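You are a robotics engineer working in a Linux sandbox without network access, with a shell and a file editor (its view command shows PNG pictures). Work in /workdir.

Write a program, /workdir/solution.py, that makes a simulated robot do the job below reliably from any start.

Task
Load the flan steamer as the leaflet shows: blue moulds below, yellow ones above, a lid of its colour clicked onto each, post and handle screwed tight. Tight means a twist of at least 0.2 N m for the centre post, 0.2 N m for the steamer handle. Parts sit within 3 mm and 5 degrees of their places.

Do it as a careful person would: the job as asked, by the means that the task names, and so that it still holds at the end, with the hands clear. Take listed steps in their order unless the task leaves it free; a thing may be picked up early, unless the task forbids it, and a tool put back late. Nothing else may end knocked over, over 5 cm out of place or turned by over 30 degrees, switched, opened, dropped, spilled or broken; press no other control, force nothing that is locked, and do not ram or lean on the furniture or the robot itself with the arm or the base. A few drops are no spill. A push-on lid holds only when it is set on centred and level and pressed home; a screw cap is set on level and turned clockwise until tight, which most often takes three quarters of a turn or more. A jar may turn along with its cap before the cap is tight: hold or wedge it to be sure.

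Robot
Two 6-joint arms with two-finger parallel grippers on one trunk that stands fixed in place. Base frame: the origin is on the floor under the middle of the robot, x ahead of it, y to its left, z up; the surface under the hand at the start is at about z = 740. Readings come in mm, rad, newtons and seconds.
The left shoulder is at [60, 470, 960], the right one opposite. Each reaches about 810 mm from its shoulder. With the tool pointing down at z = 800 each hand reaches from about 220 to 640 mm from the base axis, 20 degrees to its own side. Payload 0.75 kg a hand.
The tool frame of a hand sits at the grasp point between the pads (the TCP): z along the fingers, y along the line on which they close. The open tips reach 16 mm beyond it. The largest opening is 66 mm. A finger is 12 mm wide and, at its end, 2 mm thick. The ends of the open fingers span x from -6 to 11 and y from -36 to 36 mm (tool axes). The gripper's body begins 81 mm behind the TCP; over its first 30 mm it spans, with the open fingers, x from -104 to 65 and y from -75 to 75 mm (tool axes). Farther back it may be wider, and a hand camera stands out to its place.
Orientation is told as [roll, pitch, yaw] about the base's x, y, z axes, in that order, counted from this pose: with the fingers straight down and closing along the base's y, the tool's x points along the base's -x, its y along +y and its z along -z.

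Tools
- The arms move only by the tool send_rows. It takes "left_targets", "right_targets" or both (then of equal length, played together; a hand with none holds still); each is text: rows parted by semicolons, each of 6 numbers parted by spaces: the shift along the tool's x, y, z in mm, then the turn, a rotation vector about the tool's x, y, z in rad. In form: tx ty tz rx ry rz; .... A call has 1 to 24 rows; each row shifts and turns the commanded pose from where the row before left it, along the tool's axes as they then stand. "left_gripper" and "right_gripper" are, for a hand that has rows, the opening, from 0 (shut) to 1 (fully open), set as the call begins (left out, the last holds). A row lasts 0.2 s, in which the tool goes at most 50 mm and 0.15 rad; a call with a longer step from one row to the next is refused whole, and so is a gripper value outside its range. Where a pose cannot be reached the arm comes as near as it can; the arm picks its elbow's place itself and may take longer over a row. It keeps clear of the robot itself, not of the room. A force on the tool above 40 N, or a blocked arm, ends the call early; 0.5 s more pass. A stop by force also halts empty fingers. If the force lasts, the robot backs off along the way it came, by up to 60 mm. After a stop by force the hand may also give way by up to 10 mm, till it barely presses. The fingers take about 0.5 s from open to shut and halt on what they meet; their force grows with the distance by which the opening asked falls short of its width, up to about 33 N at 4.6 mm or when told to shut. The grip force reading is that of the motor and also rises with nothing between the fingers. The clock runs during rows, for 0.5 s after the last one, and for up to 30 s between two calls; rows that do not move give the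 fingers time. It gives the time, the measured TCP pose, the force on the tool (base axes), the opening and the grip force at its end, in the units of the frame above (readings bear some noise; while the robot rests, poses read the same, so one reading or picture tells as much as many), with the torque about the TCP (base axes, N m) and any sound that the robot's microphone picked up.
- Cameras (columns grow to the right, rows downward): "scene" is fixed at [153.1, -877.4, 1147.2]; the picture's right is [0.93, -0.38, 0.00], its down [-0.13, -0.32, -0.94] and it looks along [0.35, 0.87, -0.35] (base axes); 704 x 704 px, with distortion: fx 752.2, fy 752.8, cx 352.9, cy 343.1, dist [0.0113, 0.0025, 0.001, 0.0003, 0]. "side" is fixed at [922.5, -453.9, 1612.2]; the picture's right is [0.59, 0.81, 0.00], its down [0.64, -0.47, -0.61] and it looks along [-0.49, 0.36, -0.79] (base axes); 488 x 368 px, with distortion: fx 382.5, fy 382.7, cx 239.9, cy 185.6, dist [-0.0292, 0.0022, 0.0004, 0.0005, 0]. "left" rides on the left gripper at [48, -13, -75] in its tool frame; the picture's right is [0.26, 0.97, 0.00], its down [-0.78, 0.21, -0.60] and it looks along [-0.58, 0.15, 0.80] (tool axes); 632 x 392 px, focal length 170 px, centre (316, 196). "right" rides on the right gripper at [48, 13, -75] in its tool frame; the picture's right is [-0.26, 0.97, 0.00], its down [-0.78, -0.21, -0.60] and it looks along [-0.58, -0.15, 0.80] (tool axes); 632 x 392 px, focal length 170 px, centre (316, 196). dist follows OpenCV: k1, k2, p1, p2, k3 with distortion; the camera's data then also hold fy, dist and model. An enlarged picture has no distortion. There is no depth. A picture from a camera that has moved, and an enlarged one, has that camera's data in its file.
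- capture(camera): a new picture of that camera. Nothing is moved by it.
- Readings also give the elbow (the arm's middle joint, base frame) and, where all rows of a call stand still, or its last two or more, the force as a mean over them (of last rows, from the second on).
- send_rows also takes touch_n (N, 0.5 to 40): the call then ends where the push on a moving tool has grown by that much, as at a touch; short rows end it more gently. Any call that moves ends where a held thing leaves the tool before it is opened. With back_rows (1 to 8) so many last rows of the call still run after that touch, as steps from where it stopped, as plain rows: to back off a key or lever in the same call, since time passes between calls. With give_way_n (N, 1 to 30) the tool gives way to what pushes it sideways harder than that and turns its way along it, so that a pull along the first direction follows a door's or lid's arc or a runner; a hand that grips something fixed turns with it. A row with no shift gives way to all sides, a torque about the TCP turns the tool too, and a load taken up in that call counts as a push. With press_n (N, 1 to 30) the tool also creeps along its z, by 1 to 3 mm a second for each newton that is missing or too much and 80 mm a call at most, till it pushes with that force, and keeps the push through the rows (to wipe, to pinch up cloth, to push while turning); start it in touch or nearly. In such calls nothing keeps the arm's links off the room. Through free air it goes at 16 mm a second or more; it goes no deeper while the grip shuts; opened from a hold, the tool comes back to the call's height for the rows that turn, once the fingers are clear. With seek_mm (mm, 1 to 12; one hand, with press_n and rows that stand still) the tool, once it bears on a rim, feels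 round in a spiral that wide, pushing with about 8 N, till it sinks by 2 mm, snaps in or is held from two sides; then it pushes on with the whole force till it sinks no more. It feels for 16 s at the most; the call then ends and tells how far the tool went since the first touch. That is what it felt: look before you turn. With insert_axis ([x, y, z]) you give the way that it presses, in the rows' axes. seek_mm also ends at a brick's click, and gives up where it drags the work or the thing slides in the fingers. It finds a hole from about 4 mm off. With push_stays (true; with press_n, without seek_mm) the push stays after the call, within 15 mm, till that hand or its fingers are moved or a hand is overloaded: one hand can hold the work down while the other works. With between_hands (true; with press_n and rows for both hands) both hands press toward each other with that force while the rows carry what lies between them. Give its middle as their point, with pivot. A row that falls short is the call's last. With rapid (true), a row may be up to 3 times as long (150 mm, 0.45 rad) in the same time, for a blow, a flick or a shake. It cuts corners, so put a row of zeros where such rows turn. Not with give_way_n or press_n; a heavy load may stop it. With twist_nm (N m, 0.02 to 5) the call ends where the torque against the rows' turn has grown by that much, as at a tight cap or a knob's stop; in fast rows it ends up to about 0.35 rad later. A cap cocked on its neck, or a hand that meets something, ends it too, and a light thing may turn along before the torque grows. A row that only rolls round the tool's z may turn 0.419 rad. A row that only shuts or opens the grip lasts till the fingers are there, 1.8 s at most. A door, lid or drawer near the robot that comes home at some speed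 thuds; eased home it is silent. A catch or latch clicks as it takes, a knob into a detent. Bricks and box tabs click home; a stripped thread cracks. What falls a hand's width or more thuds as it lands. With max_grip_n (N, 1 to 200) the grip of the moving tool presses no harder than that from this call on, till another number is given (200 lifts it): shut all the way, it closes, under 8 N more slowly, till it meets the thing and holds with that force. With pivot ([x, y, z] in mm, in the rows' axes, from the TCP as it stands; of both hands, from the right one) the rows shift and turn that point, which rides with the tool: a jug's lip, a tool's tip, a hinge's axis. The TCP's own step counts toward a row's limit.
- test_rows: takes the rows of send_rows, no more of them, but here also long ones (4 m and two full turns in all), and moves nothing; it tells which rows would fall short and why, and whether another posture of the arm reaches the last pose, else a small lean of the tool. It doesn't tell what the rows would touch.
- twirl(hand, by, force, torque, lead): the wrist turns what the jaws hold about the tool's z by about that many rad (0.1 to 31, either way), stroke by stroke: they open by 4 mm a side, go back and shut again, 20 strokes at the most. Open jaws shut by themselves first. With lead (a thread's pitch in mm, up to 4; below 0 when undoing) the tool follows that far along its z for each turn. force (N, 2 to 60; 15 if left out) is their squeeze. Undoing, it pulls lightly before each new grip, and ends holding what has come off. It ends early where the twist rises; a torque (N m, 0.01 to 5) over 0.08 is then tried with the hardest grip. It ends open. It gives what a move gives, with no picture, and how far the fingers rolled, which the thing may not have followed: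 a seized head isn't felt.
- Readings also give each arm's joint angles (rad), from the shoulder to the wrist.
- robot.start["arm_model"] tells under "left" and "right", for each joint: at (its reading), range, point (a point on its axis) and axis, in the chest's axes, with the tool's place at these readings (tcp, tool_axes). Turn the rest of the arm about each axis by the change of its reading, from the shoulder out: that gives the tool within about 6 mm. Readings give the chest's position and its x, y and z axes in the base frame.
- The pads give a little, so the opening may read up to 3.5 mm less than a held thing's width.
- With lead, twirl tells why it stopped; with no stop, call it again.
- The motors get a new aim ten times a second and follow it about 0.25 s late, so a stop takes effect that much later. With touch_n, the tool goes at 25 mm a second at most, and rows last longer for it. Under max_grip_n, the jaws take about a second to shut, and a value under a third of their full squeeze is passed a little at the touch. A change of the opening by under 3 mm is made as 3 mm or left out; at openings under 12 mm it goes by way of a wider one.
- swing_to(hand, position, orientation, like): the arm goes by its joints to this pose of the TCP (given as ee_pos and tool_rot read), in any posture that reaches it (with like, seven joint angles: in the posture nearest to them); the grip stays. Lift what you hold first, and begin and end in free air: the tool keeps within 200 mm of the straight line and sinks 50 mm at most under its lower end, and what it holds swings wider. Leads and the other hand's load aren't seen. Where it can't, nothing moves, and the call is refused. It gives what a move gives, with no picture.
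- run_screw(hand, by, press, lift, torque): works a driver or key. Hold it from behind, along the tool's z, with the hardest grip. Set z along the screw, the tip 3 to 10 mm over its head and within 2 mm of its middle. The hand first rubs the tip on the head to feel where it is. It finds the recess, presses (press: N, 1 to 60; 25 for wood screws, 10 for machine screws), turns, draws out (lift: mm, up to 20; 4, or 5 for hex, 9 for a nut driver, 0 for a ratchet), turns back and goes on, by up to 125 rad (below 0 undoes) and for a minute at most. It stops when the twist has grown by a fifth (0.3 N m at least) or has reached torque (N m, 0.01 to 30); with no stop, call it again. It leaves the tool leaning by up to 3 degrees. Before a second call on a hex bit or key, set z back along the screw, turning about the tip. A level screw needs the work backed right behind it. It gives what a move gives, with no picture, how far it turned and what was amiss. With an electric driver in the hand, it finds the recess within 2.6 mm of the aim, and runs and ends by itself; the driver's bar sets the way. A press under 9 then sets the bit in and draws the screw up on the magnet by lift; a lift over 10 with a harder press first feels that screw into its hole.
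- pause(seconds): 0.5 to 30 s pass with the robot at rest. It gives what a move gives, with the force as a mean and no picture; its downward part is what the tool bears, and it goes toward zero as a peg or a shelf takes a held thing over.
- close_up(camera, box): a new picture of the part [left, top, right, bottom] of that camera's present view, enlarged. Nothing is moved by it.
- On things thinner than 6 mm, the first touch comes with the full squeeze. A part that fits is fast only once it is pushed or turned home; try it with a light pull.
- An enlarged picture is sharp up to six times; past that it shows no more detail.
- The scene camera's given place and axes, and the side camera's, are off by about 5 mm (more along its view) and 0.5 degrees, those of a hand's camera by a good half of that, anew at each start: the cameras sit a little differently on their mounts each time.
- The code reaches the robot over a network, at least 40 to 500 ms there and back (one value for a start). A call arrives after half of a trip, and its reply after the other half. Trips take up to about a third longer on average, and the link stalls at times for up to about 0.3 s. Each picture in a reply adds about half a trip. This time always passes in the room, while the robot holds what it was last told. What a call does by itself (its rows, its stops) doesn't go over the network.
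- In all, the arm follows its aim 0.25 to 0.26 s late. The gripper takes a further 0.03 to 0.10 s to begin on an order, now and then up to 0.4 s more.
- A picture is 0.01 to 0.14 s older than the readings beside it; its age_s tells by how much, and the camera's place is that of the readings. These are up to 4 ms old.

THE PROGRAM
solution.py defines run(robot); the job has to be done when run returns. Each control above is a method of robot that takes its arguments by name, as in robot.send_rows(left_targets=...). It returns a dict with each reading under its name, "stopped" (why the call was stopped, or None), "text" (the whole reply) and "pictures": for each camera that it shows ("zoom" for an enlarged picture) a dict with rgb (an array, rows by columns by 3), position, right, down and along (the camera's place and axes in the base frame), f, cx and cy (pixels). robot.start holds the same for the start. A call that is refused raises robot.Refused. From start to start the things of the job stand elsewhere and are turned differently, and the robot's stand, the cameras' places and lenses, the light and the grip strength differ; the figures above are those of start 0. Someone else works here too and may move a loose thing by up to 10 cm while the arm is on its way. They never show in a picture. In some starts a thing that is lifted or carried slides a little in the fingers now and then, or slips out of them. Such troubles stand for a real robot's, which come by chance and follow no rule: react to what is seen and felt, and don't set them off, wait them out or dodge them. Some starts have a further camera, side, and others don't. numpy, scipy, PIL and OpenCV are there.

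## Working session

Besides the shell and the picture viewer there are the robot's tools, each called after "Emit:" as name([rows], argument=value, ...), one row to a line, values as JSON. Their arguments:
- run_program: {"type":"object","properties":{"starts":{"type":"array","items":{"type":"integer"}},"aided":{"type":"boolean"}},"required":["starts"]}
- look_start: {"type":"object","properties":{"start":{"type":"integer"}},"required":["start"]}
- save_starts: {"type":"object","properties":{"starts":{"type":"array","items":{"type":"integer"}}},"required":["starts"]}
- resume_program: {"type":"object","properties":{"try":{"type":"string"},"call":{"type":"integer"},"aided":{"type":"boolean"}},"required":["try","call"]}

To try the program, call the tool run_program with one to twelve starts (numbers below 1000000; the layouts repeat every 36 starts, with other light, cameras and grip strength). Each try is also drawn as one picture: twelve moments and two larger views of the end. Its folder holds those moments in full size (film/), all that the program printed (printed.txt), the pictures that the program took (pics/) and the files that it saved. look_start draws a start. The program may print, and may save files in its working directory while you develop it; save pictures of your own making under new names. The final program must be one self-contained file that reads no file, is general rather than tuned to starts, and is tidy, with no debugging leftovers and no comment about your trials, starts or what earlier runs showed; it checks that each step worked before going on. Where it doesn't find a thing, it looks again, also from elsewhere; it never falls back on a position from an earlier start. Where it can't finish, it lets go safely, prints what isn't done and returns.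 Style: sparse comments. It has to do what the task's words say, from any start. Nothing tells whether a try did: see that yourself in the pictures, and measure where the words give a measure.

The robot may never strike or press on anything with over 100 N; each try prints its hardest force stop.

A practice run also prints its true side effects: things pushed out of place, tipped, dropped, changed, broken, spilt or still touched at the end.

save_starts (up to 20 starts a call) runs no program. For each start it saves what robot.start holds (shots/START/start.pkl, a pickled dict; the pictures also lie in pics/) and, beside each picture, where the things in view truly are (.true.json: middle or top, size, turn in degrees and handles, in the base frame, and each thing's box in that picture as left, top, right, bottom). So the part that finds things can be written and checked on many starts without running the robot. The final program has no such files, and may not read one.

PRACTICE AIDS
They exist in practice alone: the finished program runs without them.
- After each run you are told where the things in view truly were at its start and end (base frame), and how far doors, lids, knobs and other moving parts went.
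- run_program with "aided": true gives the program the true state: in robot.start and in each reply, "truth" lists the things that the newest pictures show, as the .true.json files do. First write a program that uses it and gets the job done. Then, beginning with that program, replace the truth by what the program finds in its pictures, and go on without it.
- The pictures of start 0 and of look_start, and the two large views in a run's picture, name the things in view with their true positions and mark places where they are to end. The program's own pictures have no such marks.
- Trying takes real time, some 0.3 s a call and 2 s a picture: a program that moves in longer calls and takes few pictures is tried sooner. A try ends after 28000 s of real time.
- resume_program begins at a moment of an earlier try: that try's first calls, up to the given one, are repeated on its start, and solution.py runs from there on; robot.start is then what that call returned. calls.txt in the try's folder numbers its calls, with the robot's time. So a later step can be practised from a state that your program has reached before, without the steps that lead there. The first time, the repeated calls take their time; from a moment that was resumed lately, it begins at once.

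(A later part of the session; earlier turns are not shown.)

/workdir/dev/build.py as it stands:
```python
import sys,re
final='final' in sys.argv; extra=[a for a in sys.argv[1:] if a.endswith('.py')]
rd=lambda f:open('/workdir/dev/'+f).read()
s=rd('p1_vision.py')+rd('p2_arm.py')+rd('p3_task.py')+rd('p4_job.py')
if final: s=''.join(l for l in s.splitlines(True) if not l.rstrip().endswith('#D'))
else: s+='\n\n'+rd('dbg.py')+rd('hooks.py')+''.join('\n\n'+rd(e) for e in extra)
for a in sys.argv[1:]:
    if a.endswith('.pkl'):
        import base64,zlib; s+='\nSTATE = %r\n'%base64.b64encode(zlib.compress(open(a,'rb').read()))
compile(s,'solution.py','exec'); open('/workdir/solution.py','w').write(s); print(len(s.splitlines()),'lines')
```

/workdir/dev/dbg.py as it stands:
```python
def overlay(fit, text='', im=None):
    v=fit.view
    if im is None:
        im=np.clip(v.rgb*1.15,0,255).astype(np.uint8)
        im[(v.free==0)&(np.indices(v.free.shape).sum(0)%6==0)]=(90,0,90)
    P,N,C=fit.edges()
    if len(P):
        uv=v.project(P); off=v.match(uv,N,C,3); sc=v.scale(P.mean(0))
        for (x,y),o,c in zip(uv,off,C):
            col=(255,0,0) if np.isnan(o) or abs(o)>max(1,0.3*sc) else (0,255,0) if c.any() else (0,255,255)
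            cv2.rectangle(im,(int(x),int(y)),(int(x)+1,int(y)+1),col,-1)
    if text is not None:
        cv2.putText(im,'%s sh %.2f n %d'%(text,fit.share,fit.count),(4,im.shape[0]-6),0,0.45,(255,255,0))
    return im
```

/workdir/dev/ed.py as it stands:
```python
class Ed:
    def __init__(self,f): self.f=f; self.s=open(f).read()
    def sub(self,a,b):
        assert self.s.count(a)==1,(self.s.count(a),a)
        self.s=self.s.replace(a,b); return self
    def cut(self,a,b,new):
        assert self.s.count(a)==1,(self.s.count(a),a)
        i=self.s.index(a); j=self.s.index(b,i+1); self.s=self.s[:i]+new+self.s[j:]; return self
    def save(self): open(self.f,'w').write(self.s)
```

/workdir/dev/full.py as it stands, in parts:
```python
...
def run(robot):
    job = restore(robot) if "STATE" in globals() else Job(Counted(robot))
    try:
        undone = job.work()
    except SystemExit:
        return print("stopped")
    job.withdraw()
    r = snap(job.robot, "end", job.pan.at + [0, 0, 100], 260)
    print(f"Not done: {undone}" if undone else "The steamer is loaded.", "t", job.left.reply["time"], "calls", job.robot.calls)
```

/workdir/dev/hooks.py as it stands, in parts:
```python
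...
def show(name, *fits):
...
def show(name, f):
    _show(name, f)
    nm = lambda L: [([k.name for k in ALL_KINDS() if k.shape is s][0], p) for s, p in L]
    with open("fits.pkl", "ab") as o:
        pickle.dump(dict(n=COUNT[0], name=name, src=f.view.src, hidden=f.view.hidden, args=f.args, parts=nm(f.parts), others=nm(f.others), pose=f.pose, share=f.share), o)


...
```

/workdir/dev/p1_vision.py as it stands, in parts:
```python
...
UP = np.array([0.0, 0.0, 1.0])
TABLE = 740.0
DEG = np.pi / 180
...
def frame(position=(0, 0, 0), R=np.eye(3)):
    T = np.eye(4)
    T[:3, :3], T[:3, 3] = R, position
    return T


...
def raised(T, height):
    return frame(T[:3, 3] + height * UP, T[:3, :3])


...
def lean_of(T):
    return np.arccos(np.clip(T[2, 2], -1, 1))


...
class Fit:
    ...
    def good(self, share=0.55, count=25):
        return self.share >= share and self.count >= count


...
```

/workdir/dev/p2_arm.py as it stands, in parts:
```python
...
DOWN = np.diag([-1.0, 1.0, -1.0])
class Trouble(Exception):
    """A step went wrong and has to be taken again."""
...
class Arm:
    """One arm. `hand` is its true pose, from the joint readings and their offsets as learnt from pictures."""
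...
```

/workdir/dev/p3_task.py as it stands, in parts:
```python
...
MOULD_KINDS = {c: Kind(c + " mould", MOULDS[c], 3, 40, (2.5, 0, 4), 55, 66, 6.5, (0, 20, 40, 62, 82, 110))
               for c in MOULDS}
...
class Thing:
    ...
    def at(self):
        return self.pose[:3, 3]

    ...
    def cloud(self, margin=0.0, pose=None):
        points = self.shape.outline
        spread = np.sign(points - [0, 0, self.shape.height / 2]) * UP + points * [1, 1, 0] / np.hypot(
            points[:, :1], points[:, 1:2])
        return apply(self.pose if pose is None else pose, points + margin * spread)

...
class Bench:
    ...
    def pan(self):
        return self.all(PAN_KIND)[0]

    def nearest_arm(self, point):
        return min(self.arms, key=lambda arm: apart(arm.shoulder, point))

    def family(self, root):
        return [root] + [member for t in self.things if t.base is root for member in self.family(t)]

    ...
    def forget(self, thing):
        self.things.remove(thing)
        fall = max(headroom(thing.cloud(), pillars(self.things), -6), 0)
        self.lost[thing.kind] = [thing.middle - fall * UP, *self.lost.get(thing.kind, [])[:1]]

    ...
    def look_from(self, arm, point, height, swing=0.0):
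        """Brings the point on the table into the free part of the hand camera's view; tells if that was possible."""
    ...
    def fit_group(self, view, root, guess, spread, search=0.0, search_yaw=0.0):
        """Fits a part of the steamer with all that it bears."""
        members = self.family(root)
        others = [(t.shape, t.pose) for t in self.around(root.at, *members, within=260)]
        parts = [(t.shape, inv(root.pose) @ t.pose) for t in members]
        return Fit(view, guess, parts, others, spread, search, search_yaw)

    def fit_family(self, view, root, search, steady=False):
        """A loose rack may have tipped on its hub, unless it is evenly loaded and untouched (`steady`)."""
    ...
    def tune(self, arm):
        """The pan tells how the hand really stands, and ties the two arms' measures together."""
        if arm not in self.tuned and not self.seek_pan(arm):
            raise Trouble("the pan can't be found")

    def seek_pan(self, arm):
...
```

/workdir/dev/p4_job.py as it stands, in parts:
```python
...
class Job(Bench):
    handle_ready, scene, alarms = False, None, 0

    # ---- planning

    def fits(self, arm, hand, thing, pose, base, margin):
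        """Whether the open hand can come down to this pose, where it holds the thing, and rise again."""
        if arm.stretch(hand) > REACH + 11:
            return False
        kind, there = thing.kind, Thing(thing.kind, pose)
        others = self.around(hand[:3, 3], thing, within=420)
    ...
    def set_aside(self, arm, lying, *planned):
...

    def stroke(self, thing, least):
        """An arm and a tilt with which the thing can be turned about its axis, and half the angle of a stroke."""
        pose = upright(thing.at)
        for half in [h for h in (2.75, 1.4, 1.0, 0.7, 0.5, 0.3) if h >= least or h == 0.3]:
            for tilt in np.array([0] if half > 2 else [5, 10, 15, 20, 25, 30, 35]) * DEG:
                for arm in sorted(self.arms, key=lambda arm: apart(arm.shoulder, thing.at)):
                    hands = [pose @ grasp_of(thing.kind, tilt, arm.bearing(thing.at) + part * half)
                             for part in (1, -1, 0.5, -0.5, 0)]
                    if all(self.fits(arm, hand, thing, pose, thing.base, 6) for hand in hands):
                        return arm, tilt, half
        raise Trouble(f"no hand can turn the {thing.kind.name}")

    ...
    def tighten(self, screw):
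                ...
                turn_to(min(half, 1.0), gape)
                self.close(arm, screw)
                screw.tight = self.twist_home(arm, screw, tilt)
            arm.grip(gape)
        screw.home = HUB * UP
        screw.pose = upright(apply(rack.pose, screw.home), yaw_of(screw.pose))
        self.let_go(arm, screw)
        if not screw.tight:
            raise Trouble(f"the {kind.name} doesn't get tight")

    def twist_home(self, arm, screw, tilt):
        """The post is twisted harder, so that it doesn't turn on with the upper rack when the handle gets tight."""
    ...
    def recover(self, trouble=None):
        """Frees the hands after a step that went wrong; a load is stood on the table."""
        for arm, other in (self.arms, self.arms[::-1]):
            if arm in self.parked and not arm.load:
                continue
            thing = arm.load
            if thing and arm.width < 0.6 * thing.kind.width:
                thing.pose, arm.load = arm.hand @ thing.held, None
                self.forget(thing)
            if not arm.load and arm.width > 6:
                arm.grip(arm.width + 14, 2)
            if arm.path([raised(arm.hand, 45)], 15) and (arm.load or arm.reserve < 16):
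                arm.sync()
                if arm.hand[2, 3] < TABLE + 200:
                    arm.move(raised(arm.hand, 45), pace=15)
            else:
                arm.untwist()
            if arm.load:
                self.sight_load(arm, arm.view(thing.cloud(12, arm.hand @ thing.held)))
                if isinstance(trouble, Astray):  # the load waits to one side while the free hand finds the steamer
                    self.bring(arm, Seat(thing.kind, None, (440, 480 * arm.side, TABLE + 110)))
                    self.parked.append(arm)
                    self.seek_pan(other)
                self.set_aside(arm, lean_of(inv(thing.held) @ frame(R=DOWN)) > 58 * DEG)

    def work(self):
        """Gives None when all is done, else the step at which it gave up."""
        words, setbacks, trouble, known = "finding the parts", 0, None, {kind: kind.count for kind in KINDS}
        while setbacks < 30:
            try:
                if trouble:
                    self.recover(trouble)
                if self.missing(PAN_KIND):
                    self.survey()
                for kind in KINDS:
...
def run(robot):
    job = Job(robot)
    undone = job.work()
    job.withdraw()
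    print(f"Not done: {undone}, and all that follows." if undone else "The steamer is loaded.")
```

```bash
cd /workdir/dev; n=$(grep -n "FAKE MOVE ('blue lid'" ../runs/044_start26/log.txt | cut -d: -f1); sed -n "$((n-2)),$((n+75))p" ../runs/044_start26/log.txt | grep -v "^   slid\|TRUTH" | cut -c1-170; echo ======; n=$(grep -n "FAKE MOVE ('yellow lid'" ../runs/044_start64/log.txt | cut -d: -f1); sed -n "$n,\$p" ../runs/044_start64/log.txt | grep -v "^   slid\|TRUTH\|  move\|touch\|press" | cut -c1-150 | awk 'NR<14 || /ALIGN|MOUNT|FAKE|TROUBLE|family|TIGHT|settle y/' | tail -90
```

```text
  v130 held blue lid | [ 646.  -254.6  766.6] lean 0.2 yaw 0.3 sh 0.99 n 134
FAKE MOVE ('blue lid', 'blue mould') [ 0.  59.1  0. ] []
TROUBLE the blue lid can't be set down with this grasp 
  move r 3 [-1.1 -0.5 -0.1] dq [ 0. -4.  7.  0. -1.  0.] by [  0. -64. -33.   0.  97.   0.] F [-0.9, -0.6, -4.4]
  v131 held blue lid | [ 644.4 -255.3  811.6] lean 0.4 yaw 0.3 sh 1.00 n 134
  move r 9 [ 0.9  0.4 -1.5] dq [-2.  5. -3.  5. -3. -4.] by [ 444. -330.  683.   -6. -360.   18.] F [5.8, 5.4, -2.6]
  v132 held blue lid | [ 420.8 -104.6  793.6] lean 0.3 yaw 24.9 sh 1.00 n 134
  move r 4 [1.5 1.8 1.2] dq [ 2.  2. -8. -8.  2. 14.] by [   3.   94.   22.  -13. -118.    0.] F [2.0, 0.5, 2.2]
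   touch 7 8.17 [2.0, 0.5, 2.2]
  move r 1 [1.1 1.4 1. ] dq [ 0.  0. -4.  0. -1.  2.] by [  0.  12.   8.   0. -16.   0.] F [2.3, 0.3, 1.5]
   touch 1 2.05 [2.3, 0.3, 1.5]
  move r 1 [2.1 2.3 4.6] dq [ 0. -7. -3. -2. -2.  0.] by [  0.  11.   4.   0. -10.   0.] F [0.2, -1.2, 9.2]
   touch -4 0.55 [0.2, -1.2, 9.2]
  move r 3 [-1.2  1.  -0.1] dq [ 4. -1.  3. -5. -4.  8.] by [  1. -93. -10.   0. 103.   0.] F [0.8, -0.7, -3.9]
MARK setting a blue lid in its place call 269 t 324.5 {'swing_to': (5, 11), 'send_rows': (138, 427), 'capture': (26, 39), 'close_up': (100, 131)}
MOUNT blue lid [ 458.  -355.4  741.1] right tilt 25.0 [ 0.   0.  40.3] reserve 0
  move r 10 [ 0.8 -0.1  0.9] dq [-1. -1. -3.  3.  2.  1.] by [-393. -235.  438. -632.  -98. 1202.] F [0.9, 0.5, 2.0]
  v133 sight blue lid | [ 445.  -359.   740.1] lean 0.6 yaw 0.1 sh 0.96 n 165
  move r 2 [1.2 0.4 1.9] dq [-0. -4. -0. -4. -1. 11.] by [   8.   60.   54. -168.  -72.  183.] F [0.2, 1.1, 2.1]
  v134 sight blue lid | [ 446.8 -358.5  740.7] lean 0.4 yaw -0.3 sh 0.98 n 205
  move r 1 [0.5 1.6 0.9] dq [ 2. -2. -1.  3. -1. -3.] by [  -2.   61.   -4. -103.  -36.  102.] F [-4.3, -1.8, 2.8]
gripped blue lid 14.9 30.7
  move r 2 [ 1.4  0.7 -0.1] dq [ 0.  3. -5.  2.  0. -5.] by [   0.  -74.   -2.  152.   51. -162.] F [-0.9, -0.8, -4.5]
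  v135 held blue lid | [ 448.7 -356.3  765.7] lean 0.3 yaw -0.3 sh 0.92 n 130
  move r 16 [-1.1 -0.3 -2. ] dq [ 2.  1.  4. -2. -2.  3.] by [  593.   611. -1397.   787.   592. -1415.] F [-7.7, -11.5, 0.5]
  v136 held blue lid | [408.9  90.8 821.4] lean 0.8 yaw 75.1 sh 0.93 n 99
  v137 family rack | [459.  153.3 757.2] lean 0.0 yaw 1.9 sh 0.15 n 196
TROUBLE the steamer is not where it was 
  move r 3 [-1.  -0.4  0.7] dq [ 0. -5.  7.  2. -1. -2.] by [  0. -30. -93.   0. 123.   0.] F [0.1, 1.5, -3.7]
  v138 held blue lid | [408.1  89.6 866.5] lean 1.0 yaw 75.4 sh 0.97 n 119
  move r 19 [ 0.4 -0.5  1.8] dq [ 1. -4. -2. -6.  2.  2.] by [-1045. -1025.  1498.     2.  -489.    -0.] F [0.6, 0.2, -3.2]
  move l 9 [1.  1.7 1.3] dq [-3.  0. -5. -2.  8. -1.] by [ 975.  498. -506.    5. -192.  -41.] F [-4.5, 4.6, -2.1]
  v139 pan | [438.7  76.3 738.9] lean 0.4 yaw -0.0 sh 0.66 n 197
  v140 pan | [438.4  76.  739.1] lean 0.4 yaw 0.0 sh 0.66 n 191
  move l 9 [-0.8 -0.3 -1.3] dq [-0. -3.  7.  1. -5.  1.] by [-966. -490.  508.   -8.  189.   60.] F [-2.9, -1.6, -1.8]
  move r 14 [0.7 1.4 1.1] dq [ -2.   2.  -7.   7.   8. -10.] by [ 912.  406.  -84.  548. -212. -955.] F [-3.1, -4.0, 0.7]
  v141 held blue lid | [ 300.6 -115.4  795.9] lean 0.5 yaw 95.2 sh 1.00 n 132
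  move r 5 [ 0.4 -0.5  0. ] dq [-4.  0. -1.  3.  5. -9.] by [   5.  129.   19.  233. -122. -246.] F [2.0, 0.1, 1.4]
   touch 7 7.0 [2.0, 0.1, 1.4]
  move r 1 [ 1.7 -0.5  0.5] dq [-4. -1.  0. -2. -0. -1.] by [  4.  17.   0.  40. -17. -36.] F [1.4, 0.5, 2.2]
   touch 1 1.53 [1.4, 0.5, 2.2]
  move r 1 [3.1 3.3 4.9] dq [  0.  -8.  -8. -14.   2.  14.] by [  0.  17.  -3.  40.   0. -38.] F [-4.3, -5.7, 10.1]
   touch -4 0.88 [-4.3, -5.7, 10.1]
  move r 3 [ 1.4  2.2 -0.6] dq [  2.   7. -10. -11.   1.  16.] by [   0. -120.   -6. -251.   94.  265.] F [0.1, 1.1, -3.3]
MARK setting a blue lid in its place call 296 t 366.4 {'swing_to': (6, 16), 'send_rows': (154, 486), 'capture': (29, 43), 'close_up': (107, 140)}
MOUNT blue lid [ 422.1 -102.7  740.6] right tilt 15.0 [ 0.   0.  40.3] reserve 0
  move r 7 [-1.1  0.9 -1.1] dq [-1. -1.  7.  9. -9. -7.] by [  53. -123. -632. -588.  651. 1003.] F [-3.0, -5.4, -3.5]
  v142 pan | [440.9  78.1 739.7] lean 0.1 yaw 0.0 sh 0.68 n 220
  v143 pan | [440.8  78.1 739.9] lean 0.0 yaw 0.0 sh 0.69 n 223
  move r 7 [-0.2 -1.  -0.8] dq [-3. -0.  3.  6. -2. -3.] by [-138.  345.  130.  -27. -297.   54.] F [0.5, 1.5, 1.9]
  v144 sight blue lid | [ 422.3 -101.9  740.9] lean 0.3 yaw 25.3 sh 0.97 n 149
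  move r 2 [ 0.8 -0.1  1.8] dq [ 0. -3. -2. -6.  4.  5.] by [  2.  56.  12.   0. -75.   0.] F [0.8, -0.6, 2.0]
  v145 sight blue lid | [ 422.3 -102.3  741.4] lean 0.0 yaw 25.3 sh 0.94 n 198
  move r 2 [-2.2 -2.9 -3.2] dq [0. 2. 7. 0. 1. 0.] by [  0.  43.   0.   0. -36.   0.] F [-2.4, -2.4, 2.0]
gripped blue lid 14.5 31.3
  move r 2 [0.9 1.6 0.1] dq [ 0.  3. -6.  4. -0. -2.] by [  0. -52.  -4.   0.  56.   0.] F [-0.1, -1.8, -4.3]
  v146 held blue lid | [ 424.4 -100.6  765.9] lean 0.3 yaw 25.3 sh 1.00 n 123
  move r 6 [-2.3  2.3 -1.3] dq [ 5.  5. -5.  0.  0.  9.] by [ 166.  240. -674.    0.  437.  -23.] F [-7.3, -9.6, -0.4]
  v147 held blue lid | [411.5  35.6 822.3] lean 0.2 yaw 35.7 sh 0.98 n 102
  v148 family rack | [439.1  76.2 758. ] lean 0.2 yaw -3.2 sh 0.39 n 314
TROUBLE the steamer is not where it was 
  move r 3 [-0.7 -1.1  0.4] dq [ 0. -5.  8.  0. -1.  0.] by [  0. -36. -84.   0. 120.   0.] F [1.0, 1.1, -3.8]
  v149 held blue lid | [411.3  34.4 868.4] lean 0.5 yaw 35.8 sh 1.00 n 113
  move r 17 [0.5 0.9 3.1] dq [ 5. -5. -5. -6.  7.  9.] by [-999. -844. 1214.   18. -370.  -33.] F [0.1, 1.3, -2.9]
  move l 10 [ 2.7  1.8 -0.6] dq [ -8.   8. -11.   4.  10.  -4.] by [1049.  635. -710.    7. -133.  -53.] F [-5.5, 4.9, -2.1]
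  v150 pan | [438.6  76.3 738.8] lean 0.2 yaw -0.0 sh 0.62 n 230
======
FAKE MOVE ('yellow lid', 'yellow mould') [-43.3 -51.6   0. ] []
  v399 held yellow lid | [367.9  39.7 910.3] lean 1.1 yaw 4.3 sh 0.99 n 105
  v400 family rack | [416.8 102.5 846.9] lean 0.1 yaw -116.9 sh 0.17 n 230
TROUBLE the steamer is not where it was 
  v401 held yellow lid | [367.   40.2 910.7] lean 1.5 yaw 4.5 sh 0.99 n 108
  v402 pan | [438.7 127.7 740.8] lean 0.6 yaw -0.0 sh 0.75 n 110
  v403 pan | [438.7 127.6 740.6] lean 0.4 yaw 0.0 sh 0.75 n 116
  v404 held yellow lid | [311.3  -9.8 795.7] lean 1.4 yaw 19.4 sh 0.96 n 130
MARK setting a yellow lid in its place call 901 t 1364.3 {'swing_to': (15, 55), 'send_rows': (532, 1984), 'capture': (103, 180), 'close_up': (251, 396
MOUNT yellow lid [653.8 579.1 740.6] left tilt 20.0 [ 0.   0.  40.3] reserve 0
  v405 sight yellow lid | [657.8 572.  739.9] lean 0.1 yaw 0.0 sh 1.00 n 145
  v406 sight yellow lid | [657.4 571.6 739.5] lean 0.3 yaw 0.0 sh 0.99 n 194
gripped yellow lid 15.2 33.6
  v409 family rack | [438.6 127.3 846.5] lean 0.4 yaw -120.4 sh 0.82 n 381
   settle yellow mould [-1.9 -0.2 -0. ] [0.1 0.3 0. ] 0.83 87
   settle yellow mould [ 0.7 -0.3 -0. ] [ 0.4 -0.3 -0. ] 0.89 91
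  v412 family rack | [438.7 127.6 845.9] lean 0.1 yaw -120.1 sh 0.78 n 286
   settle yellow mould [ 0.8 -1.6 -0. ] [-0.1 -0.1 -0. ] 0.76 43
  v414 family rack | [439.2 127.1 847. ] lean 0.2 yaw -120.2 sh 0.73 n 310
   settle yellow mould [ 1.  -1.5  0. ] [-0.  -0.2  0. ] 0.71 43
  v416 family rack | [439.1 128.3 846.2] lean 0.6 yaw -120.2 sh 0.73 n 246
MOUNT yellow lid [312.6  -7.9 740.4] left tilt 15.0 [ 0.   0.  40.3] reserve 0
  v422 family rack | [438.8 127.8 843.8] lean 0.4 yaw -118.1 sh 0.79 n 430
   settle yellow mould [ 0.4 -1.6 -0. ] [0.2 0.5 0. ] 0.83 151
   settle yellow mould [-1.7 -0.8  0. ] [-0.6  0.1  0. ] 0.81 57
   settle yellow mould [ 1.3 -0.2  0. ] [-0.2 -0.6 -0. ] 0.95 113
  v425 family rack | [439.2 127.2 845.1] lean 0.1 yaw -118.5 sh 0.80 n 332
   settle yellow mould [ 0.5 -1.5  0. ] [-0.  -0.1 -0. ] 0.84 134
   settle yellow mould [ 2.  -0.6  0. ] [-0.5 -0.2  0. ] 0.99 73
  v428 family rack | [439.5 127.3 846.2] lean 0.7 yaw -118.0 sh 0.77 n 322
   settle yellow mould [ 0.6 -1.6  0. ] [-0.1 -0.1 -0. ] 0.81 124
   settle yellow mould [ 2.  -0.7  0. ] [-0.  0.  0.] 0.97 69
MOUNT yellow lid [413.8 436.9 739.6] left tilt 10.0 [ 0.   0.  40.3] reserve 0
  v433 family rack | [438.7 128.1 845.4] lean 0.5 yaw -120.7 sh 0.92 n 323
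   settle yellow mould [ 0.9 -2.4  0. ] [-0.1  0.   0. ] 0.77 40
   settle yellow mould [-1.7 -0.3 -0. ] [ 0.4 -0.2 -0. ] 0.97 87
  v436 family rack | [439.9 128.5 845.8] lean 0.3 yaw -120.9 sh 0.95 n 289
   settle yellow mould [-2.1 -0.2  0. ] [ 0.1  0.  -0. ] 0.97 68
  v438 family rack | [439.5 128.9 844.6] lean 0.3 yaw -120.7 sh 0.96 n 275
   settle yellow mould [-2.2 -0.2  0. ] [ 0. -0. -0.] 1.0 66
  v440 family rack | [439.9 128.7 845.6] lean 0.3 yaw -120.7 sh 0.95 n 280
   settle yellow mould [-2.2 -0.3  0. ] [-0.  0.  0.] 1.0 64
  v442 family rack | [439.5 128.8 846.2] lean 0.7 yaw -120.7 sh 0.94 n 278
   settle yellow mould [-2.  -0.2  0. ] [ 0. -0. -0.] 1.0 56
  v443 family rack | [438.4 127.  847.4] lean 0.2 yaw -117.1 sh 0.85 n 491
   settle yellow mould [-1.5  0.  -0. ] [ 0.1 -0.4  0. ] 0.51 45
   settle yellow mould [ 1.7 -0.3 -0. ] [ 0.2 -0.1 -0. ] 0.88 139
ALIGN -3.17 0
  v445 family rack | [438.7 127.7 846.6] lean 0.2 yaw -117.0 sh 0.87 n 470
   settle yellow mould [ 0.6 -1.3  0. ] [ 0.3 -0.2 -0. ] 0.83 53
   settle yellow mould [ 1.6 -0.2  0. ] [ 0.1 -0.  -0. ] 0.93 149
  v447 family rack | [438.3 127.7 846.9] lean 0.1 yaw -117.0 sh 0.81 n 470
   settle yellow mould [ 1.7 -0.3  0. ] [-0.1  0.1 -0. ] 0.87 184
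  v448 family rack | [437.8 128.1 844.6] lean 1.5 yaw -117.3 sh 0.82 n 350
   settle yellow mould [1.8 0.5 0. ] [ 0.7 -0.4 -0. ] 0.95 112
  v450 family rack | [439.7 127.7 845.6] lean 1.7 yaw -119.9 sh 0.84 n 356
   settle yellow mould [1.3 1.4 0. ] [ 1.  0. -0.] 0.9 126
  v452 family rack | [438.8 127.3 846.3] lean 0.7 yaw -119.8 sh 0.85 n 494
   settle yellow mould [-1.1  0.4 -0. ] [ 0.1 -0.5  0. ] 0.59 46
   settle yellow mould [ 0.9  1.7 -0. ] [ 0.3  0.2 -0. ] 0.93 139
ALIGN 0.41 1
MOUNT handle [456.2 -71.8 742.1] left tilt 25.0 [ 0.  0. 24.] reserve 0
FAKE MOVE ('handle', 'rack') [-47.8  57.    0. ] []
  v458 family rack | [366.3 178.7 845.3] lean 0.1 yaw -125.0 sh 0.19 n 381
TROUBLE the steamer is not where it was 
MOUNT handle [325.8 260.3 741. ] left tilt 15.0 [ 0.  0. 24.] reserve 0
  v469 family rack | [439.3 127.1 846.6] lean 0.4 yaw -124.4 sh 0.59 n 394
   settle yellow mould [ 0.7  1.7 -0. ] [ 0.2  0.1 -0. ] 0.98 124
  v471 family rack | [439.1 126.8 846.7] lean 0.3 yaw -124.2 sh 0.65 n 373
   settle yellow mould [0.6 1.8 0. ] [ 0.1  0.1 -0. ] 0.98 130
  v473 family rack | [439.2 126.8 846.5] lean 0.2 yaw -124.4 sh 0.64 n 380
   settle yellow mould [0.5 1.8 0. ] [ 0.  0. -0.] 0.97 129
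  v475 family rack | [439.5 126.9 846.6] lean 0.2 yaw -124.4 sh 0.67 n 378
   settle yellow mould [0.6 1.8 0. ] [-0. -0.  0.] 0.99 139
  v476 family rack | [440.1 127.3 846.1] lean 0.2 yaw -124.3 sh 0.64 n 510
   settle yellow mould [ 0.5 -1.6  0. ] [-0.1  0.2  0. ] 0.79 98
   settle yellow mould [0.5 1.9 0. ] [ 0.1  0.1 -0. ] 0.96 128
TIGHTEN left 0.0 2.75
  v478 family rack | [439.3 127.2 845.9] lean 0.2 yaw -124.3 sh 0.75 n 599
   settle yellow mould [ 0.6 -1.5  0. ] [ 0.  -0.1  0. ] 0.84 92
   settle yellow mould [0.3 1.8 0. ] [ 0.1  0.1 -0. ] 1.0 143
  v480 family rack | [439.5 127.6 845.4] lean 0.2 yaw -124.3 sh 0.74 n 575
   settle yellow mould [ 0.7 -1.6  0. ] [-0.1 -0.   0. ] 0.82 50
   settle yellow mould [0.4 1.9 0. ] [-0.1 -0.1  0. ] 0.98 158
```

```bash
cd /workdir/runs; grep -c "steamer is not where\|steamer has been" */printed.txt | grep -v ":0"; ls -d 0*_start* | wc -l
```

```text
020_start0/printed.txt:13
020_start1/printed.txt:3
021_start0/printed.txt:4
021_start1/printed.txt:4
021_start2/printed.txt:4
021_start3/printed.txt:4
022_start14/printed.txt:1
022_start17/printed.txt:4
027_start78/printed.txt:1
038_start29/printed.txt:1
038_start30/printed.txt:1
038_start34/printed.txt:1
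040_start25/printed.txt:6
040_start26/printed.txt:1
040_start31/printed.txt:6
042_start26/printed.txt:7
042_start64/printed.txt:2
042_start70/printed.txt:7
044_start26/printed.txt:28
044_start64/printed.txt:7
128
```

```bash
cd /workdir/runs; for d in 022_start14 022_start17 027_start78; do echo == $d; grep -n "steamer is not\|^MOUNT\| pan |" $d/log.txt | cut -c1-130 | grep -B3 -A4 "steamer is not" | head -30; done; for d in 038_start29 038_start30 038_start34; do echo == $d; cat $d/printed.txt; done; grep -h "is not where it was\|has been moved" 02[2-9]*/printed.txt 03[0-8]*/printed.txt | sort | uniq -c
```

```text
== 022_start14
560:MOUNT post [605.3 154.7 753.7] left tilt 15.0 [ 0.  0. 24.]
663:MOUNT rack [532.4 311.8 741.9] left tilt 15.0 [ 0.  0. 68.]
730:MOUNT yellow mould [ 457.  -425.8  737.6] right tilt 20.0 [-26. -45.   3.]
750:TROUBLE the steamer is not where it was
766:MOUNT yellow mould [ 396.1 -126.6  740. ] right tilt 20.0 [-26. -45.   3.]
768:  v222 pan | [432.3  76.2 739.7] lean 0.7 yaw 0.0 sh 0.82 n 143
769:  v223 pan | [432.4  76.3 739.8] lean 0.7 yaw 0.0 sh 0.81 n 149
816:MOUNT yellow mould [298.8 -70.2 739.3] left tilt 15.0 [-26.  45.   3.]
== 022_start17
305:MOUNT blue lid [ 658.2 -305.7  739.9] right tilt 20.0 [ 0.   0.  40.3]
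367:MOUNT blue lid [ 302.8 -162.   739.8] left tilt 25.0 [ 0.   0.  40.3]
410:MOUNT blue lid [436.  515.6 739.1] left tilt 10.0 [ 0.   0.  40.3]
426:TROUBLE the steamer is not where it was
442:MOUNT blue lid [302.9 190.6 740. ] left tilt 10.0 [ 0.   0.  40.3]
444:  v141 pan | [444.5  85.2 739.5] lean 0.6 yaw -0.0 sh 0.61 n 236
445:  v142 pan | [444.8  85.4 739.5] lean 0.5 yaw -0.0 sh 0.67 n 220
460:TROUBLE the steamer is not where it was
476:MOUNT blue lid [302.  191.6 740.2] left tilt 10.0 [ 0.   0.  40.3]
478:  v150 pan | [444.8  86.4 739.2] lean 0.4 yaw -0.0 sh 0.63 n 230
479:  v151 pan | [445.1  86.5 739.4] lean 0.3 yaw -0.0 sh 0.66 n 219
494:TROUBLE the steamer is not where it was
510:MOUNT blue lid [301.5 191.2 740.4] left tilt 10.0 [ 0.   0.  40.3]
512:  v159 pan | [444.9  86.6 739.8] lean 0.3 yaw -0.0 sh 0.61 n 233
513:  v160 pan | [445.   86.7 739.8] lean 0.3 yaw -0.0 sh 0.66 n 218
528:TROUBLE the steamer is not where it was
== 027_start78
68:  v032 family pan | [433.7  94.6 739.9] lean 0.3 yaw 3.9 sh 0.91 n 302
70:  v033 family pan | [433.4  94.3 739.5] lean 0.2 yaw 4.3 sh 0.93 n 269
84:  v038 family pan | [433.3  94.2 740. ] lean 0.0 yaw 4.5 sh 0.00 n 0
146:TROUBLE the steamer is not where it was
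== 038_start29
While setting a rack in its place: the steamer is not where it was.
The steamer is loaded.
== 038_start30
While setting a rack in its place: the rack doesn't go into its place.
While setting a rack in its place: the steamer is not where it was.
The steamer is loaded.
== 038_start34
While setting a rack in its place: the rack doesn't go into its place.
While setting a rack in its place: the steamer is not where it was.
The steamer is loaded.
      1 While setting a blue lid in its place: a blue lid has been moved.
      4 While setting a blue lid in its place: the blue lid is not where it was.
      4 While setting a blue lid in its place: the steamer is not where it was.
      3 While setting a blue mould in its place: a yellow mould has been moved.
      6 While setting a blue mould in its place: the blue mould is not where it was.
      8 While setting a handle in its place: the handle is not where it was.
      6 While setting a post in its place: the post is not where it was.
      3 While setting a rack in its place: the rack is not where it was.
      3 While setting a rack in its place: the steamer is not where it was.
      6 While setting a yellow lid in its place: the yellow lid is not where it was.
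      1 While setting a yellow mould in its place: the steamer is not where it was.
      4 While setting a yellow mould in its place: the yellow mould is not where it was.
      1 While turning the rack: the steamer is not where it was.
```

```bash
cd /workdir/runs; sed -n 80,175p 027_start78/log.txt | grep -v "  move\|slid" | cut -c1-150 | tail -50; echo ====; sed -n 395,428p 022_start17/log.txt | grep -v "  move\|slid" | cut -c1-150
```

```text
   off [-4.7  0.2 44.9 -0.1  0.1]
  v039 held rack | [433.2  93.9 789.3] lean 0.2 yaw 39.7 sh 0.85 n 142
   off [-0.2 -0.3 31.7 -0.1  0.1]
   down 0 [-0.9 -0.2 20.5] [0.4, 0.7, 1.2]
  v040 held rack | [433.5  94.  759.6] lean 0.7 yaw 39.8 sh 0.85 n 144
   off [ 0.1 -0.2  1.9  0.7  0. ]
  v041 check rack | [433.2  94.  757.6] lean 0.3 yaw 39.6 sh 0.88 n 224
   placed [-0.2 -0.2 -0.  -0.1  0.3 -0.2]
TRUTH pan(440.0 80.0 740.0 y-90.0 t0.0) rack(439.0 79.0 758.0 y-171.0 t0.0)
MARK setting a rack in its place call 74 t 69.4 {'swing_to': (2, 3), 'send_rows': (24, 67), 'capture': (10, 18), 'close_up': (38, 62)}
  v042 family rack | [447.2  84.  759.7] lean 0.9 yaw 42.5 sh 0.94 n 268
ALIGN -39.1 0
  v043 family rack | [447.   80.4 758.2] lean 0.9 yaw 42.4 sh 0.99 n 203
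  v044 family rack | [447.1  79.1 757.5] lean 0.7 yaw 42.5 sh 0.99 n 260
gripped rack 20.6 30.1
  v045 family rack | [444.4  78.3 758. ] lean 0.4 yaw 7.0 sh 0.75 n 283
   left to turn -3.6
  v046 family rack | [443.9  78.6 757.4] lean 0.1 yaw 3.8 sh 0.83 n 286
   left to turn -0.44
TRUTH pan(440.0 80.0 740.0 y-90.0 t0.0) rack(440.0 80.0 757.0 y151.0 t0.0)
MARK turning the rack call 89 t 96.2 {'swing_to': (2, 3), 'send_rows': (34, 106), 'capture': (10, 18), 'close_up': (43, 70)}
  v047 family rack | [448.2  82.5 760.5] lean 1.2 yaw 7.1 sh 0.90 n 250
ALIGN -3.85 1
  v048 family rack | [445.7  79.1 757.9] lean 0.8 yaw 7.0 sh 0.91 n 202
  v049 family rack | [447.   78.4 758.1] lean 0.9 yaw 7.1 sh 0.94 n 252
gripped rack 21.1 29.9
  v050 family rack | [446.4  77.4 757.5] lean 0.6 yaw 6.2 sh 0.84 n 230
   left to turn -3.01
  v051 family rack | [445.5  76.4 758.1] lean 0.6 yaw 6.1 sh 0.83 n 245
   left to turn -2.87
  v052 family rack | [445.6  77.2 758.1] lean 0.6 yaw 8.1 sh 0.80 n 260
   left to turn -4.85
  v053 family rack | [444.6  76.8 757.3] lean 0.6 yaw 7.9 sh 0.81 n 279
   left to turn -4.74
TRUTH pan(440.0 79.0 740.0 y-90.0 t0.0) rack(439.0 79.0 758.0 y155.0 t0.0)
MARK turning the rack call 107 t 118.7 {'swing_to': (2, 3), 'send_rows': (45, 141), 'capture': (10, 18), 'close_up': (50, 81)}
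  v054 family rack | [462.6  78.  757.2] lean 5.0 yaw 6.3 sh 0.09 n 234
TROUBLE the steamer is not where it was
TRUTH pan(440.0 79.0 740.0 y-90.0 t0.0) rack(395.0 138.0 962.0 y167.0 t11.0)
MARK turning the rack call 111 t 129.4 {'swing_to': (3, 5), 'send_rows': (47, 151), 'capture': (10, 18), 'close_up': (51, 82)}
TROUBLE the pan can't be found
TRUTH pan(440.0 79.0 740.0 y-90.0 t0.0)
MARK turning the rack call 121 t 144.2 {'swing_to': (4, 7), 'send_rows': (52, 167), 'capture': (14, 24), 'close_up': (51, 82)}
TROUBLE the pan can't be found
TRUTH pan(440.0 79.0 740.0 y-90.0 t0.0)
MARK turning the rack call 131 t 159.6 {'swing_to': (5, 8), 'send_rows': (57, 184), 'capture': (18, 30), 'close_up': (51, 82)}
TROUBLE the pan can't be found
TRUTH pan(440.0 79.0 740.0 y-90.0 t0.0)
MARK turning the rack call 141 t 175.1 {'swing_to': (6, 10), 'send_rows': (62, 202), 'capture': (22, 36), 'close_up': (51, 82)}
TROUBLE the pan can't be found
====
   settle blue mould [ 0.8 -1.1 -0. ] [-0.2 -0.3 -0. ] 0.67 52
   off [-0.8  0.1  6.7 -1.   0.1]
   down 0 -0.74 [0.2, 1.0, 3.4]
  v131 held blue lid | [495.   87.3 800.4] lean 0.8 yaw 64.6 sh 0.88 n 98
  v132 family rack 1 | [444.4  88.8 755.9] lean 1.0 yaw -0.9 sh 0.76 n 233
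   off [-1.  -1.2  0.2 -1.   0.4]
   press 8 [ 0.1  0.1 -0. ] [2.9, 0.5, 9.7] False
   press 15 [-0.6  1.2  0.2] [2.0, -1.0, 15.7] False
  TEXT 285.4 ['heard: snap'] ['heard']
   press 21 [-1.2  4.1 -0.9] [5.9, -3.6, 21.0] True
TRUTH pan(440.0 80.0 740.0 y-90.0 t0.0) mould(491.0 80.0 761.0 y-76.0 t0.0) mould(414.0 36.0 761.0 y-95.0 t0.0) mould(414.0 125.0 761.0 y-104.0 t0.0) 
MARK setting a blue lid in its place call 279 t 289.0 {'swing_to': (3, 4), 'send_rows': (141, 347), 'capture': (34, 57), 'close_up': (101, 147)}
MOUNT blue lid [436.  515.6 739.1] left tilt 10.0 [ 0.   0.  40.3]
  v133 sight blue lid | [423.  521.7 738. ] lean 0.3 yaw 0.0 sh 0.95 n 146
  v134 sight blue lid | [422.4 522.2 737.9] lean 0.5 yaw 0.1 sh 0.88 n 195
  v135 sight blue lid | [423.1 522.2 738.3] lean 0.5 yaw 0.2 sh 0.87 n 191
gripped blue lid 14.6 29.1
  v136 held blue lid | [426.9 524.6 764.9] lean 0.5 yaw -0.6 sh 0.97 n 127
  v137 held blue lid | [417.2 131.3 822.8] lean 2.2 yaw -46.7 sh 0.92 n 102
  v138 family rack 3 | [442.2  85.8 757.4] lean 1.5 yaw 1.6 sh 0.49 n 238
TROUBLE the steamer is not where it was
  v139 held blue lid | [417.2 133.  868.2] lean 1.4 yaw -46.4 sh 0.89 n 98
```

```bash
cd /workdir/dev; cat p1_vision.py | sed -n 1,411p | grep -n "class Fit" ; sed -n '/^class Fit/,$p' p1_vision.py; cat rf.py | head -40
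```

```text
310:class Fit:
class Fit:
    """Where a rigid group of bodies really stands in a view, starting from a guess of its pose.

    `spread` is how far the guess may be off (mm across, mm up, rad of lean, rad of yaw); `search` widens the
    first step by so many mm, `search_yaw` by so many rad."""

    def __init__(self, view, pose, parts, others=(), spread=(5, 3, 0.03, 0.03), search=0.0, search_yaw=0.0):
        self.view, self.pose, self.parts, self.others = view, pose, parts, others
        self.share, self.count, self.information = 0.0, 0, np.zeros((6, 6))
        self.prior = np.diag(1 / np.array(spread, float)[[0, 0, 1, 2, 2, 3]] ** 2)
        if search:
            self.search(search, search_yaw)
        if search > 15 or search_yaw:
            self.search(max(5, search / 7), min(search_yaw, 0.05))
        guess = self.pose
        for reaches in ((7, 5, 4), (2.5, 1.5), (1.0, 0.6, 0.6))[search <= 15:]:
            self.refine(guess, reaches)

    def edges(self):
        return self.view.edges([(shape, self.pose @ place) for shape, place in self.parts], self.others)

    def search(self, span, turn):
        points, normals, change = self.edges()
        if len(points) < 12:
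            return
        some = np.unique(np.linspace(0, len(points) - 1, 260).astype(int))
        points, normals, change = points[some], normals[some], change[some]
        view, centre = self.view, self.pose[:3, 3]
        step = max(span / 16, 1.2 / view.scale(centre), 0.7)
        ticks = np.arange(-round(span / step), round(span / step) + 1) * step
        shifts = np.array([(x, y, 0) for x in ticks for y in ticks if np.hypot(x, y) <= span + step / 2])
        width = max(1.5, 0.75 * step * view.scale(centre))
        look = cv2.GaussianBlur(view.look, (0, 0), width / 2) if width > 1.6 else view.look
        strength, best = (change ** 2).sum(1), (-np.inf, None)
        for yaw in np.linspace(-turn, turn, 2 * int(np.ceil(turn / max(0.035, span / 700))) + 1):
            R = rot((self.pose[:3, 2] if lean_of(self.pose) < 35 * DEG else UP) * yaw)
            moved = ((points - centre) @ R.T + centre + shifts[:, None]).reshape(-1, 3)
            uv = view.project(moved).reshape(len(shifts), -1, 2)
            a, b = (cv2.remap(look, (uv + s * width * normals).astype(np.float32), None, cv2.INTER_LINEAR,
                              borderMode=cv2.BORDER_REPLICATE) for s in (1, -1))
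            signed = np.clip(np.einsum("snc,nc->sn", a - b, change) / np.maximum(strength, 1e-6), -0.3, 0.8)
            score = np.where(strength > 0, signed, np.minimum(np.linalg.norm(a - b, axis=2), 0.3))
            score = (score * view.sees(moved).reshape(len(shifts), -1)).sum(1)
            if score.max() > best[0]:
                best = score.max(), frame(centre + shifts[score.argmax()], R @ self.pose[:3, :3])
        self.pose = best[1]

    def refine(self, guess, reaches):
        points, normals, change = self.edges()
        self.share, self.count = 0.0, len(points)
        if self.count < 12:
            return
        view, local = self.view, apply(inv(self.pose), points)
        scale = view.scale(points.mean(0))
        weight = np.where(change.any(1), 1, 0.4) * min(1, 40 / self.count) / 0.35 ** 2
        slack = max(1.5, self.parts[0][0].slack * scale)
        for reach in reaches:
            reach = int(np.clip(np.ceil(reach * scale), np.ceil(slack), 14))
            uv = view.project(apply(self.pose, local))
            offsets = view.match(uv, normals, change, reach)
            found = ~np.isnan(offsets)
            targets = uv + np.nan_to_num(offsets)[:, None] * normals
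            for softness in np.maximum(reach / np.array([2, 3, 5]), 0.7 * slack):
                points = apply(self.pose, local)
                error = ((targets - view.project(points)) * normals).sum(1)
                J = view.jacobian(points, normals, self.pose[:3, 3])
                w = weight * found / (1 + (error / softness) ** 2) ** 2
                self.information = J.T * w @ J
                step = np.linalg.solve(self.information + self.prior,
                                       J.T @ (w * error) - self.prior @ difference(self.pose, guess))
                self.pose = nudged(self.pose, step)
        self.share = float(np.average(found & (np.abs(error) < slack), weights=weight))

    def mismatch(self):
        """The area in which blue or yellow is seen where it shouldn't be, or is missing, over the bodies' own."""
        view, bodies = self.view, [(shape, self.pose @ place) for shape, place in self.parts]
        uv = view.project(np.concatenate([apply(pose, shape.outline) for shape, pose in bodies]))
        pad = 0.15 * np.ptp(uv, axis=0)
        uv = np.array(np.meshgrid(*np.linspace(uv.min(0) - pad, uv.max(0) + pad, 26).T)).reshape(2, -1).T
        u, v = np.clip(uv, 0, view.size - 1).astype(int).T
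        material, free = np.array(MATERIALS)[view.cast(uv, [*bodies, *self.others])[1]], view.free[v, u] > 0
        wrong = (view.tinted("blue")[v, u] & (material != "blue")
                 | view.tinted("yellow")[v, u] & ~np.isin(material, ["yellow", "custard"])
                 | view.tinted("wood")[v, u] & np.isin(material, ["blue", "yellow"]))
        return (wrong & free).sum() / max((np.isfinite(view.cast(uv, bodies)[0]) & free).sum(), 1)

    def good(self, share=0.55, count=25):
        return self.share >= share and self.count >= count


def best_of(fits, enough, margin=0.0):
    """The best of the fits, which are made one by one until one is good enough; a later one must win by the margin."""
    best = None
    for fit in fits:
        best = fit if best is None or fit.share > best.share + margin else best
        if best.share > enough:
            break
    return best


def alone(shape):
    return [(shape, np.eye(4))]
"""Offline replay of logged fits."""
import json,glob,pickle,sys
for f in ('p1_vision.py','p2_arm.py','p3_task.py','p4_job.py','dbg.py'): exec(open('/workdir/dev/'+f).read())
from PIL import Image
np.set_printoptions(linewidth=220, suppress=True, precision=1)
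def log(*a,**k): pass
def show(*a): pass
KIND={k.name:k for k in [v for v in list(globals().values()) if isinstance(v,Kind)]+[*MOULD_KINDS.values(),*LID_KINDS.values()]}
_J={}
def records(d):
    d='/workdir/runs/'+d; out=[]
    with open(d+'/fits.pkl','rb') as f:
        while True:
            try: r=pickle.load(f); r['dir']=d; out.append(r)
            except EOFError: return out
def view_of(r):
    d=r['dir']
    if d not in _J: _J[d]=[(p,json.load(open(p))) for p in sorted(glob.glob(d+'/pics/*.json')) if 'true' not in p]
    pos,f,cx,cy=r['src']
    p,j=min(_J[d],key=lambda pj:np.abs(np.array(pj[1]['position'])-pos).sum()+abs(pj[1].get('f',0)-f)+abs(pj[1]['cx']-cx)+abs(pj[1]['cy']-cy))
    j=dict(j,rgb=np.array(Image.open(p[:-5]+'.png').convert('RGB')))
    return View(j,r['args'][3],r['hidden'])
def bodies(L): return [(KIND[n].shape,p) for n,p in L]
def sheet(ims,cols=3,out='/workdir/dev/m.png',scale=1):
    ims=list(ims); ims+=[np.zeros_like(ims[0])]*(-len(ims)%cols)
    im=np.vstack([np.hstack(ims[i:i+cols]) for i in range(0,len(ims),cols)])
    Image.fromarray(cv2.resize(im,None,fx=scale,fy=scale,interpolation=cv2.INTER_AREA)).save(out)
```

```bash
cd /workdir/dev; sed -n 80,140p hooks.py; cat > e7.py <<'E'
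from ed import Ed
Ed('p4_job.py').sub("""    handle_ready, scene, alarms = False, None, 0
""","""    handle_ready, scene, alarms, flaws = False, None, 0, ()
""").sub("""    def stroke(self, thing, least):
""",'''    def unseated(self, arm, moulds):
        """Those of a rack's moulds that, with their lids, aren't seen in their rings from any side."""
        for swing in (0, 0.7, -0.7):
            if moulds and self.look_from(arm, moulds[0].base.at, moulds[0].at[2] - TABLE + 260, swing):
                rack = moulds[0].base
                view = arm.view(np.r_[rack.cloud(15), raised(np.eye(4), 0)[:0, :3], rack.cloud(15) + 65 * UP])
                fit = self.fit_family(view, rack, 20)
                change = fit.pose @ inv(rack.pose) if fit.good(0.3) else np.eye(4)
                for t in moulds: show("inspect " + t.kind.name, self.fit_group(view, t, change @ t.pose, (1.5, 1.5, 0.01, 0.001), 3))  #D
                moulds = [t for t in moulds
                          if not self.fit_group(view, t, change @ t.pose, (1.5, 1.5, 0.01, 0.001), 3).good(0.6, 40)]
        return moulds

    def stroke(self, thing, least):
'''.replace("raised(np.eye(4), 0)[:0, :3], ","")).sub("""            raise Trouble(f"the {kind.name} doesn't get tight")
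""","""            raise Trouble(f"the {kind.name} doesn't get tight")
        self.flaws += tuple(self.unseated(arm, [t for t in self.things if t.base is rack and t is not screw]))
""").sub("""                self.set_aside(arm, lean_of(inv(thing.held) @ frame(R=DOWN)) > 58 * DEG)
""","""                self.set_aside(arm, lean_of(inv(thing.held) @ frame(R=DOWN)) > 58 * DEG)
        if isinstance(trouble, Astray):
            arm = self.nearest_arm(self.pan.at)
            self.tune(arm)
            for mould in self.unseated(arm, [t for t in self.family(self.pan)
                                             if t.kind in MOULD_KINDS.values() and len(self.family(t)) == 1]):
                self.forget(mould)
""").sub("""    print(f"Not done: {undone}, and all that follows." if undone else "The steamer is loaded.")
""","""    for mould in job.flaws:
        print(f"Not done: a {mould.kind.name} with its lid isn't seen in its ring.")
    if undone or not job.flaws:
        print(f"Not done: {undone}, and all that follows." if undone else "The steamer is loaded.")
""").save()
E
python e7.py; grep -n "^MARK" ../runs/044_start64/log.txt | tail -3 | cut -c1-80; grep -n "^MARK" ../runs/044_start26/log.txt | sed -n 10,13p | cut -c1-80; ls ../runs/044_start64/*.pkl | tail -5
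```

```text
    """Object graph -> picklable data that names its classes."""
    if isinstance(x, Kind):
        return ("kind", x.name)
    if isinstance(x, Shape):
        return ("shape", [k.name for k in ALL_KINDS() if k.shape is x][0])
    if isinstance(x, View):
        return ("val", None)
    if isinstance(x, Counted):
        return ("robot",)
    if type(x).__name__ in ("Job", "Bench", "Arm", "Thing", "Seat"):
        if id(x) not in seen:
            seen[id(x)] = None
            seen[id(x)] = (type(x).__name__, {k: plain(v, seen) for k, v in vars(x).items() if k != "reply"})
        return ("obj", id(x))
    if isinstance(x, (list, tuple)):
        return ("seq", [plain(v, seen) for v in x])
    if isinstance(x, dict):
        return ("dict", [(plain(k, seen), plain(v, seen)) for k, v in x.items()])
    return ("val", x)


def ALL_KINDS():
    return [v for v in globals().values() if isinstance(v, Kind)] + [*MOULD_KINDS.values(), *LID_KINDS.values()]


def mark(job, name):
    seen = {}
    root = plain(job, seen)
    start = dict(job.robot.start); start["pictures"] = {k: dict(v, rgb=v["rgb"].shape) for k, v in start["pictures"].items()}
    pickle.dump((root, seen, start, job.robot.calls, COUNT[0]), open("state%d.pkl" % job.robot.calls, "wb"))
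    log("MARK", name, "call", job.robot.calls, "t", job.left.reply["time"] if job.left.reply["time"] > job.right.reply["time"] else job.right.reply["time"], {k: (v[0], round(v[1])) for k, v in job.robot.spent.items()})


def restore(robot):
    import base64, zlib
    root, seen, start, calls, COUNT[0] = pickle.loads(zlib.decompress(base64.b64decode(STATE)))
    start["pictures"] = {k: dict(v, rgb=np.zeros(v["rgb"], np.uint8)) for k, v in start["pictures"].items()}
    robot = Counted(robot, calls); robot.start = start
    made = {i: object.__new__(globals()[c]) for i, (c, _) in seen.items()}
    def build(x):
        t = x[0]
        if t in ("kind", "shape"):
            k = [k for k in ALL_KINDS() if k.name == x[1]][0]
            return k if t == "kind" else k.shape
        return robot if t == "robot" else made[x[1]] if t == "obj" else [build(v) for v in x[1]] if t == "seq" else {build(k): build(v) for k, v in x[1]} if t == "dict" else x[1]
    for i, (c, d) in seen.items():
        vars(made[i]).update({k: build(v) for k, v in d.items()})
    job = build(root)
    r = robot.pause(seconds=0.5)
    for a in job.arms:
        a.take(r)
    return job


def peek(job):
    if "PEEK" not in globals(): return []
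    T = job.robot.capture(camera="side" if "side" in job.robot.start["pictures"] else "scene").get("truth", [])
    return ["%s(%.0f %.0f y%.0f t%.0f)" % (t["name"].split()[-1], *t["centre"][:2], t["yaw"], t["tilt"]) for t in T if apart(t["centre"], job.pan.at) < 35]
1674:MARK setting a handle in its place call 1015 t 1533.4 {'swing_to': (16, 63)
1720:MARK setting a handle in its place call 1038 t 1565.5 {'swing_to': (16, 63)
1754:MARK tightening the handle call 1074 t 1652.8 {'swing_to': (17, 64), 'send_
427:MARK setting a blue lid in its place call 269 t 324.5 {'swing_to': (5, 11), 
462:MARK setting a blue lid in its place call 296 t 366.4 {'swing_to': (6, 16), 
500:MARK setting a blue lid in its place call 326 t 411.0 {'swing_to': (7, 20), 
542:MARK setting a blue lid in its place call 360 t 458.7 {'swing_to': (8, 27), 
../runs/044_start64/state925.pkl
../runs/044_start64/state948.pkl
../runs/044_start64/state973.pkl
../runs/044_start64/state987.pkl
../runs/044_start64/state989.pkl
```

```bash
cd /workdir/dev; cat > e8.py <<'E'
from ed import Ed
Ed('p4_job.py').cut("""        if isinstance(trouble, Astray):
            arm = self.nearest_arm(self.pan.at)
""","""
    def work(self):""","""        bare = [t for t in self.things if t.base and t.kind in MOULD_KINDS.values() and len(self.family(t)) == 1]
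        if isinstance(trouble, Astray) and bare and self.seek_pan(self.nearest_arm(self.pan.at)):
            for mould in self.unseated(self.nearest_arm(self.pan.at), bare):
                self.forget(mould)
""").save()
Ed('full.py').sub("""    print(f"Not done: {undone}" if""","""    print("FLAWS", [(t.kind.name, t.at.round()) for t in job.flaws])
    print(f"Not done: {undone}" if""").save()
E
python e8.py; cat > x14.py <<'E'
Arm.berth = 0
STOP = lambda job: job.robot.calls > 560
E
python build.py full.py x14.py ../runs/044_start26/state296.pkl
```

```text
2035 lines
```

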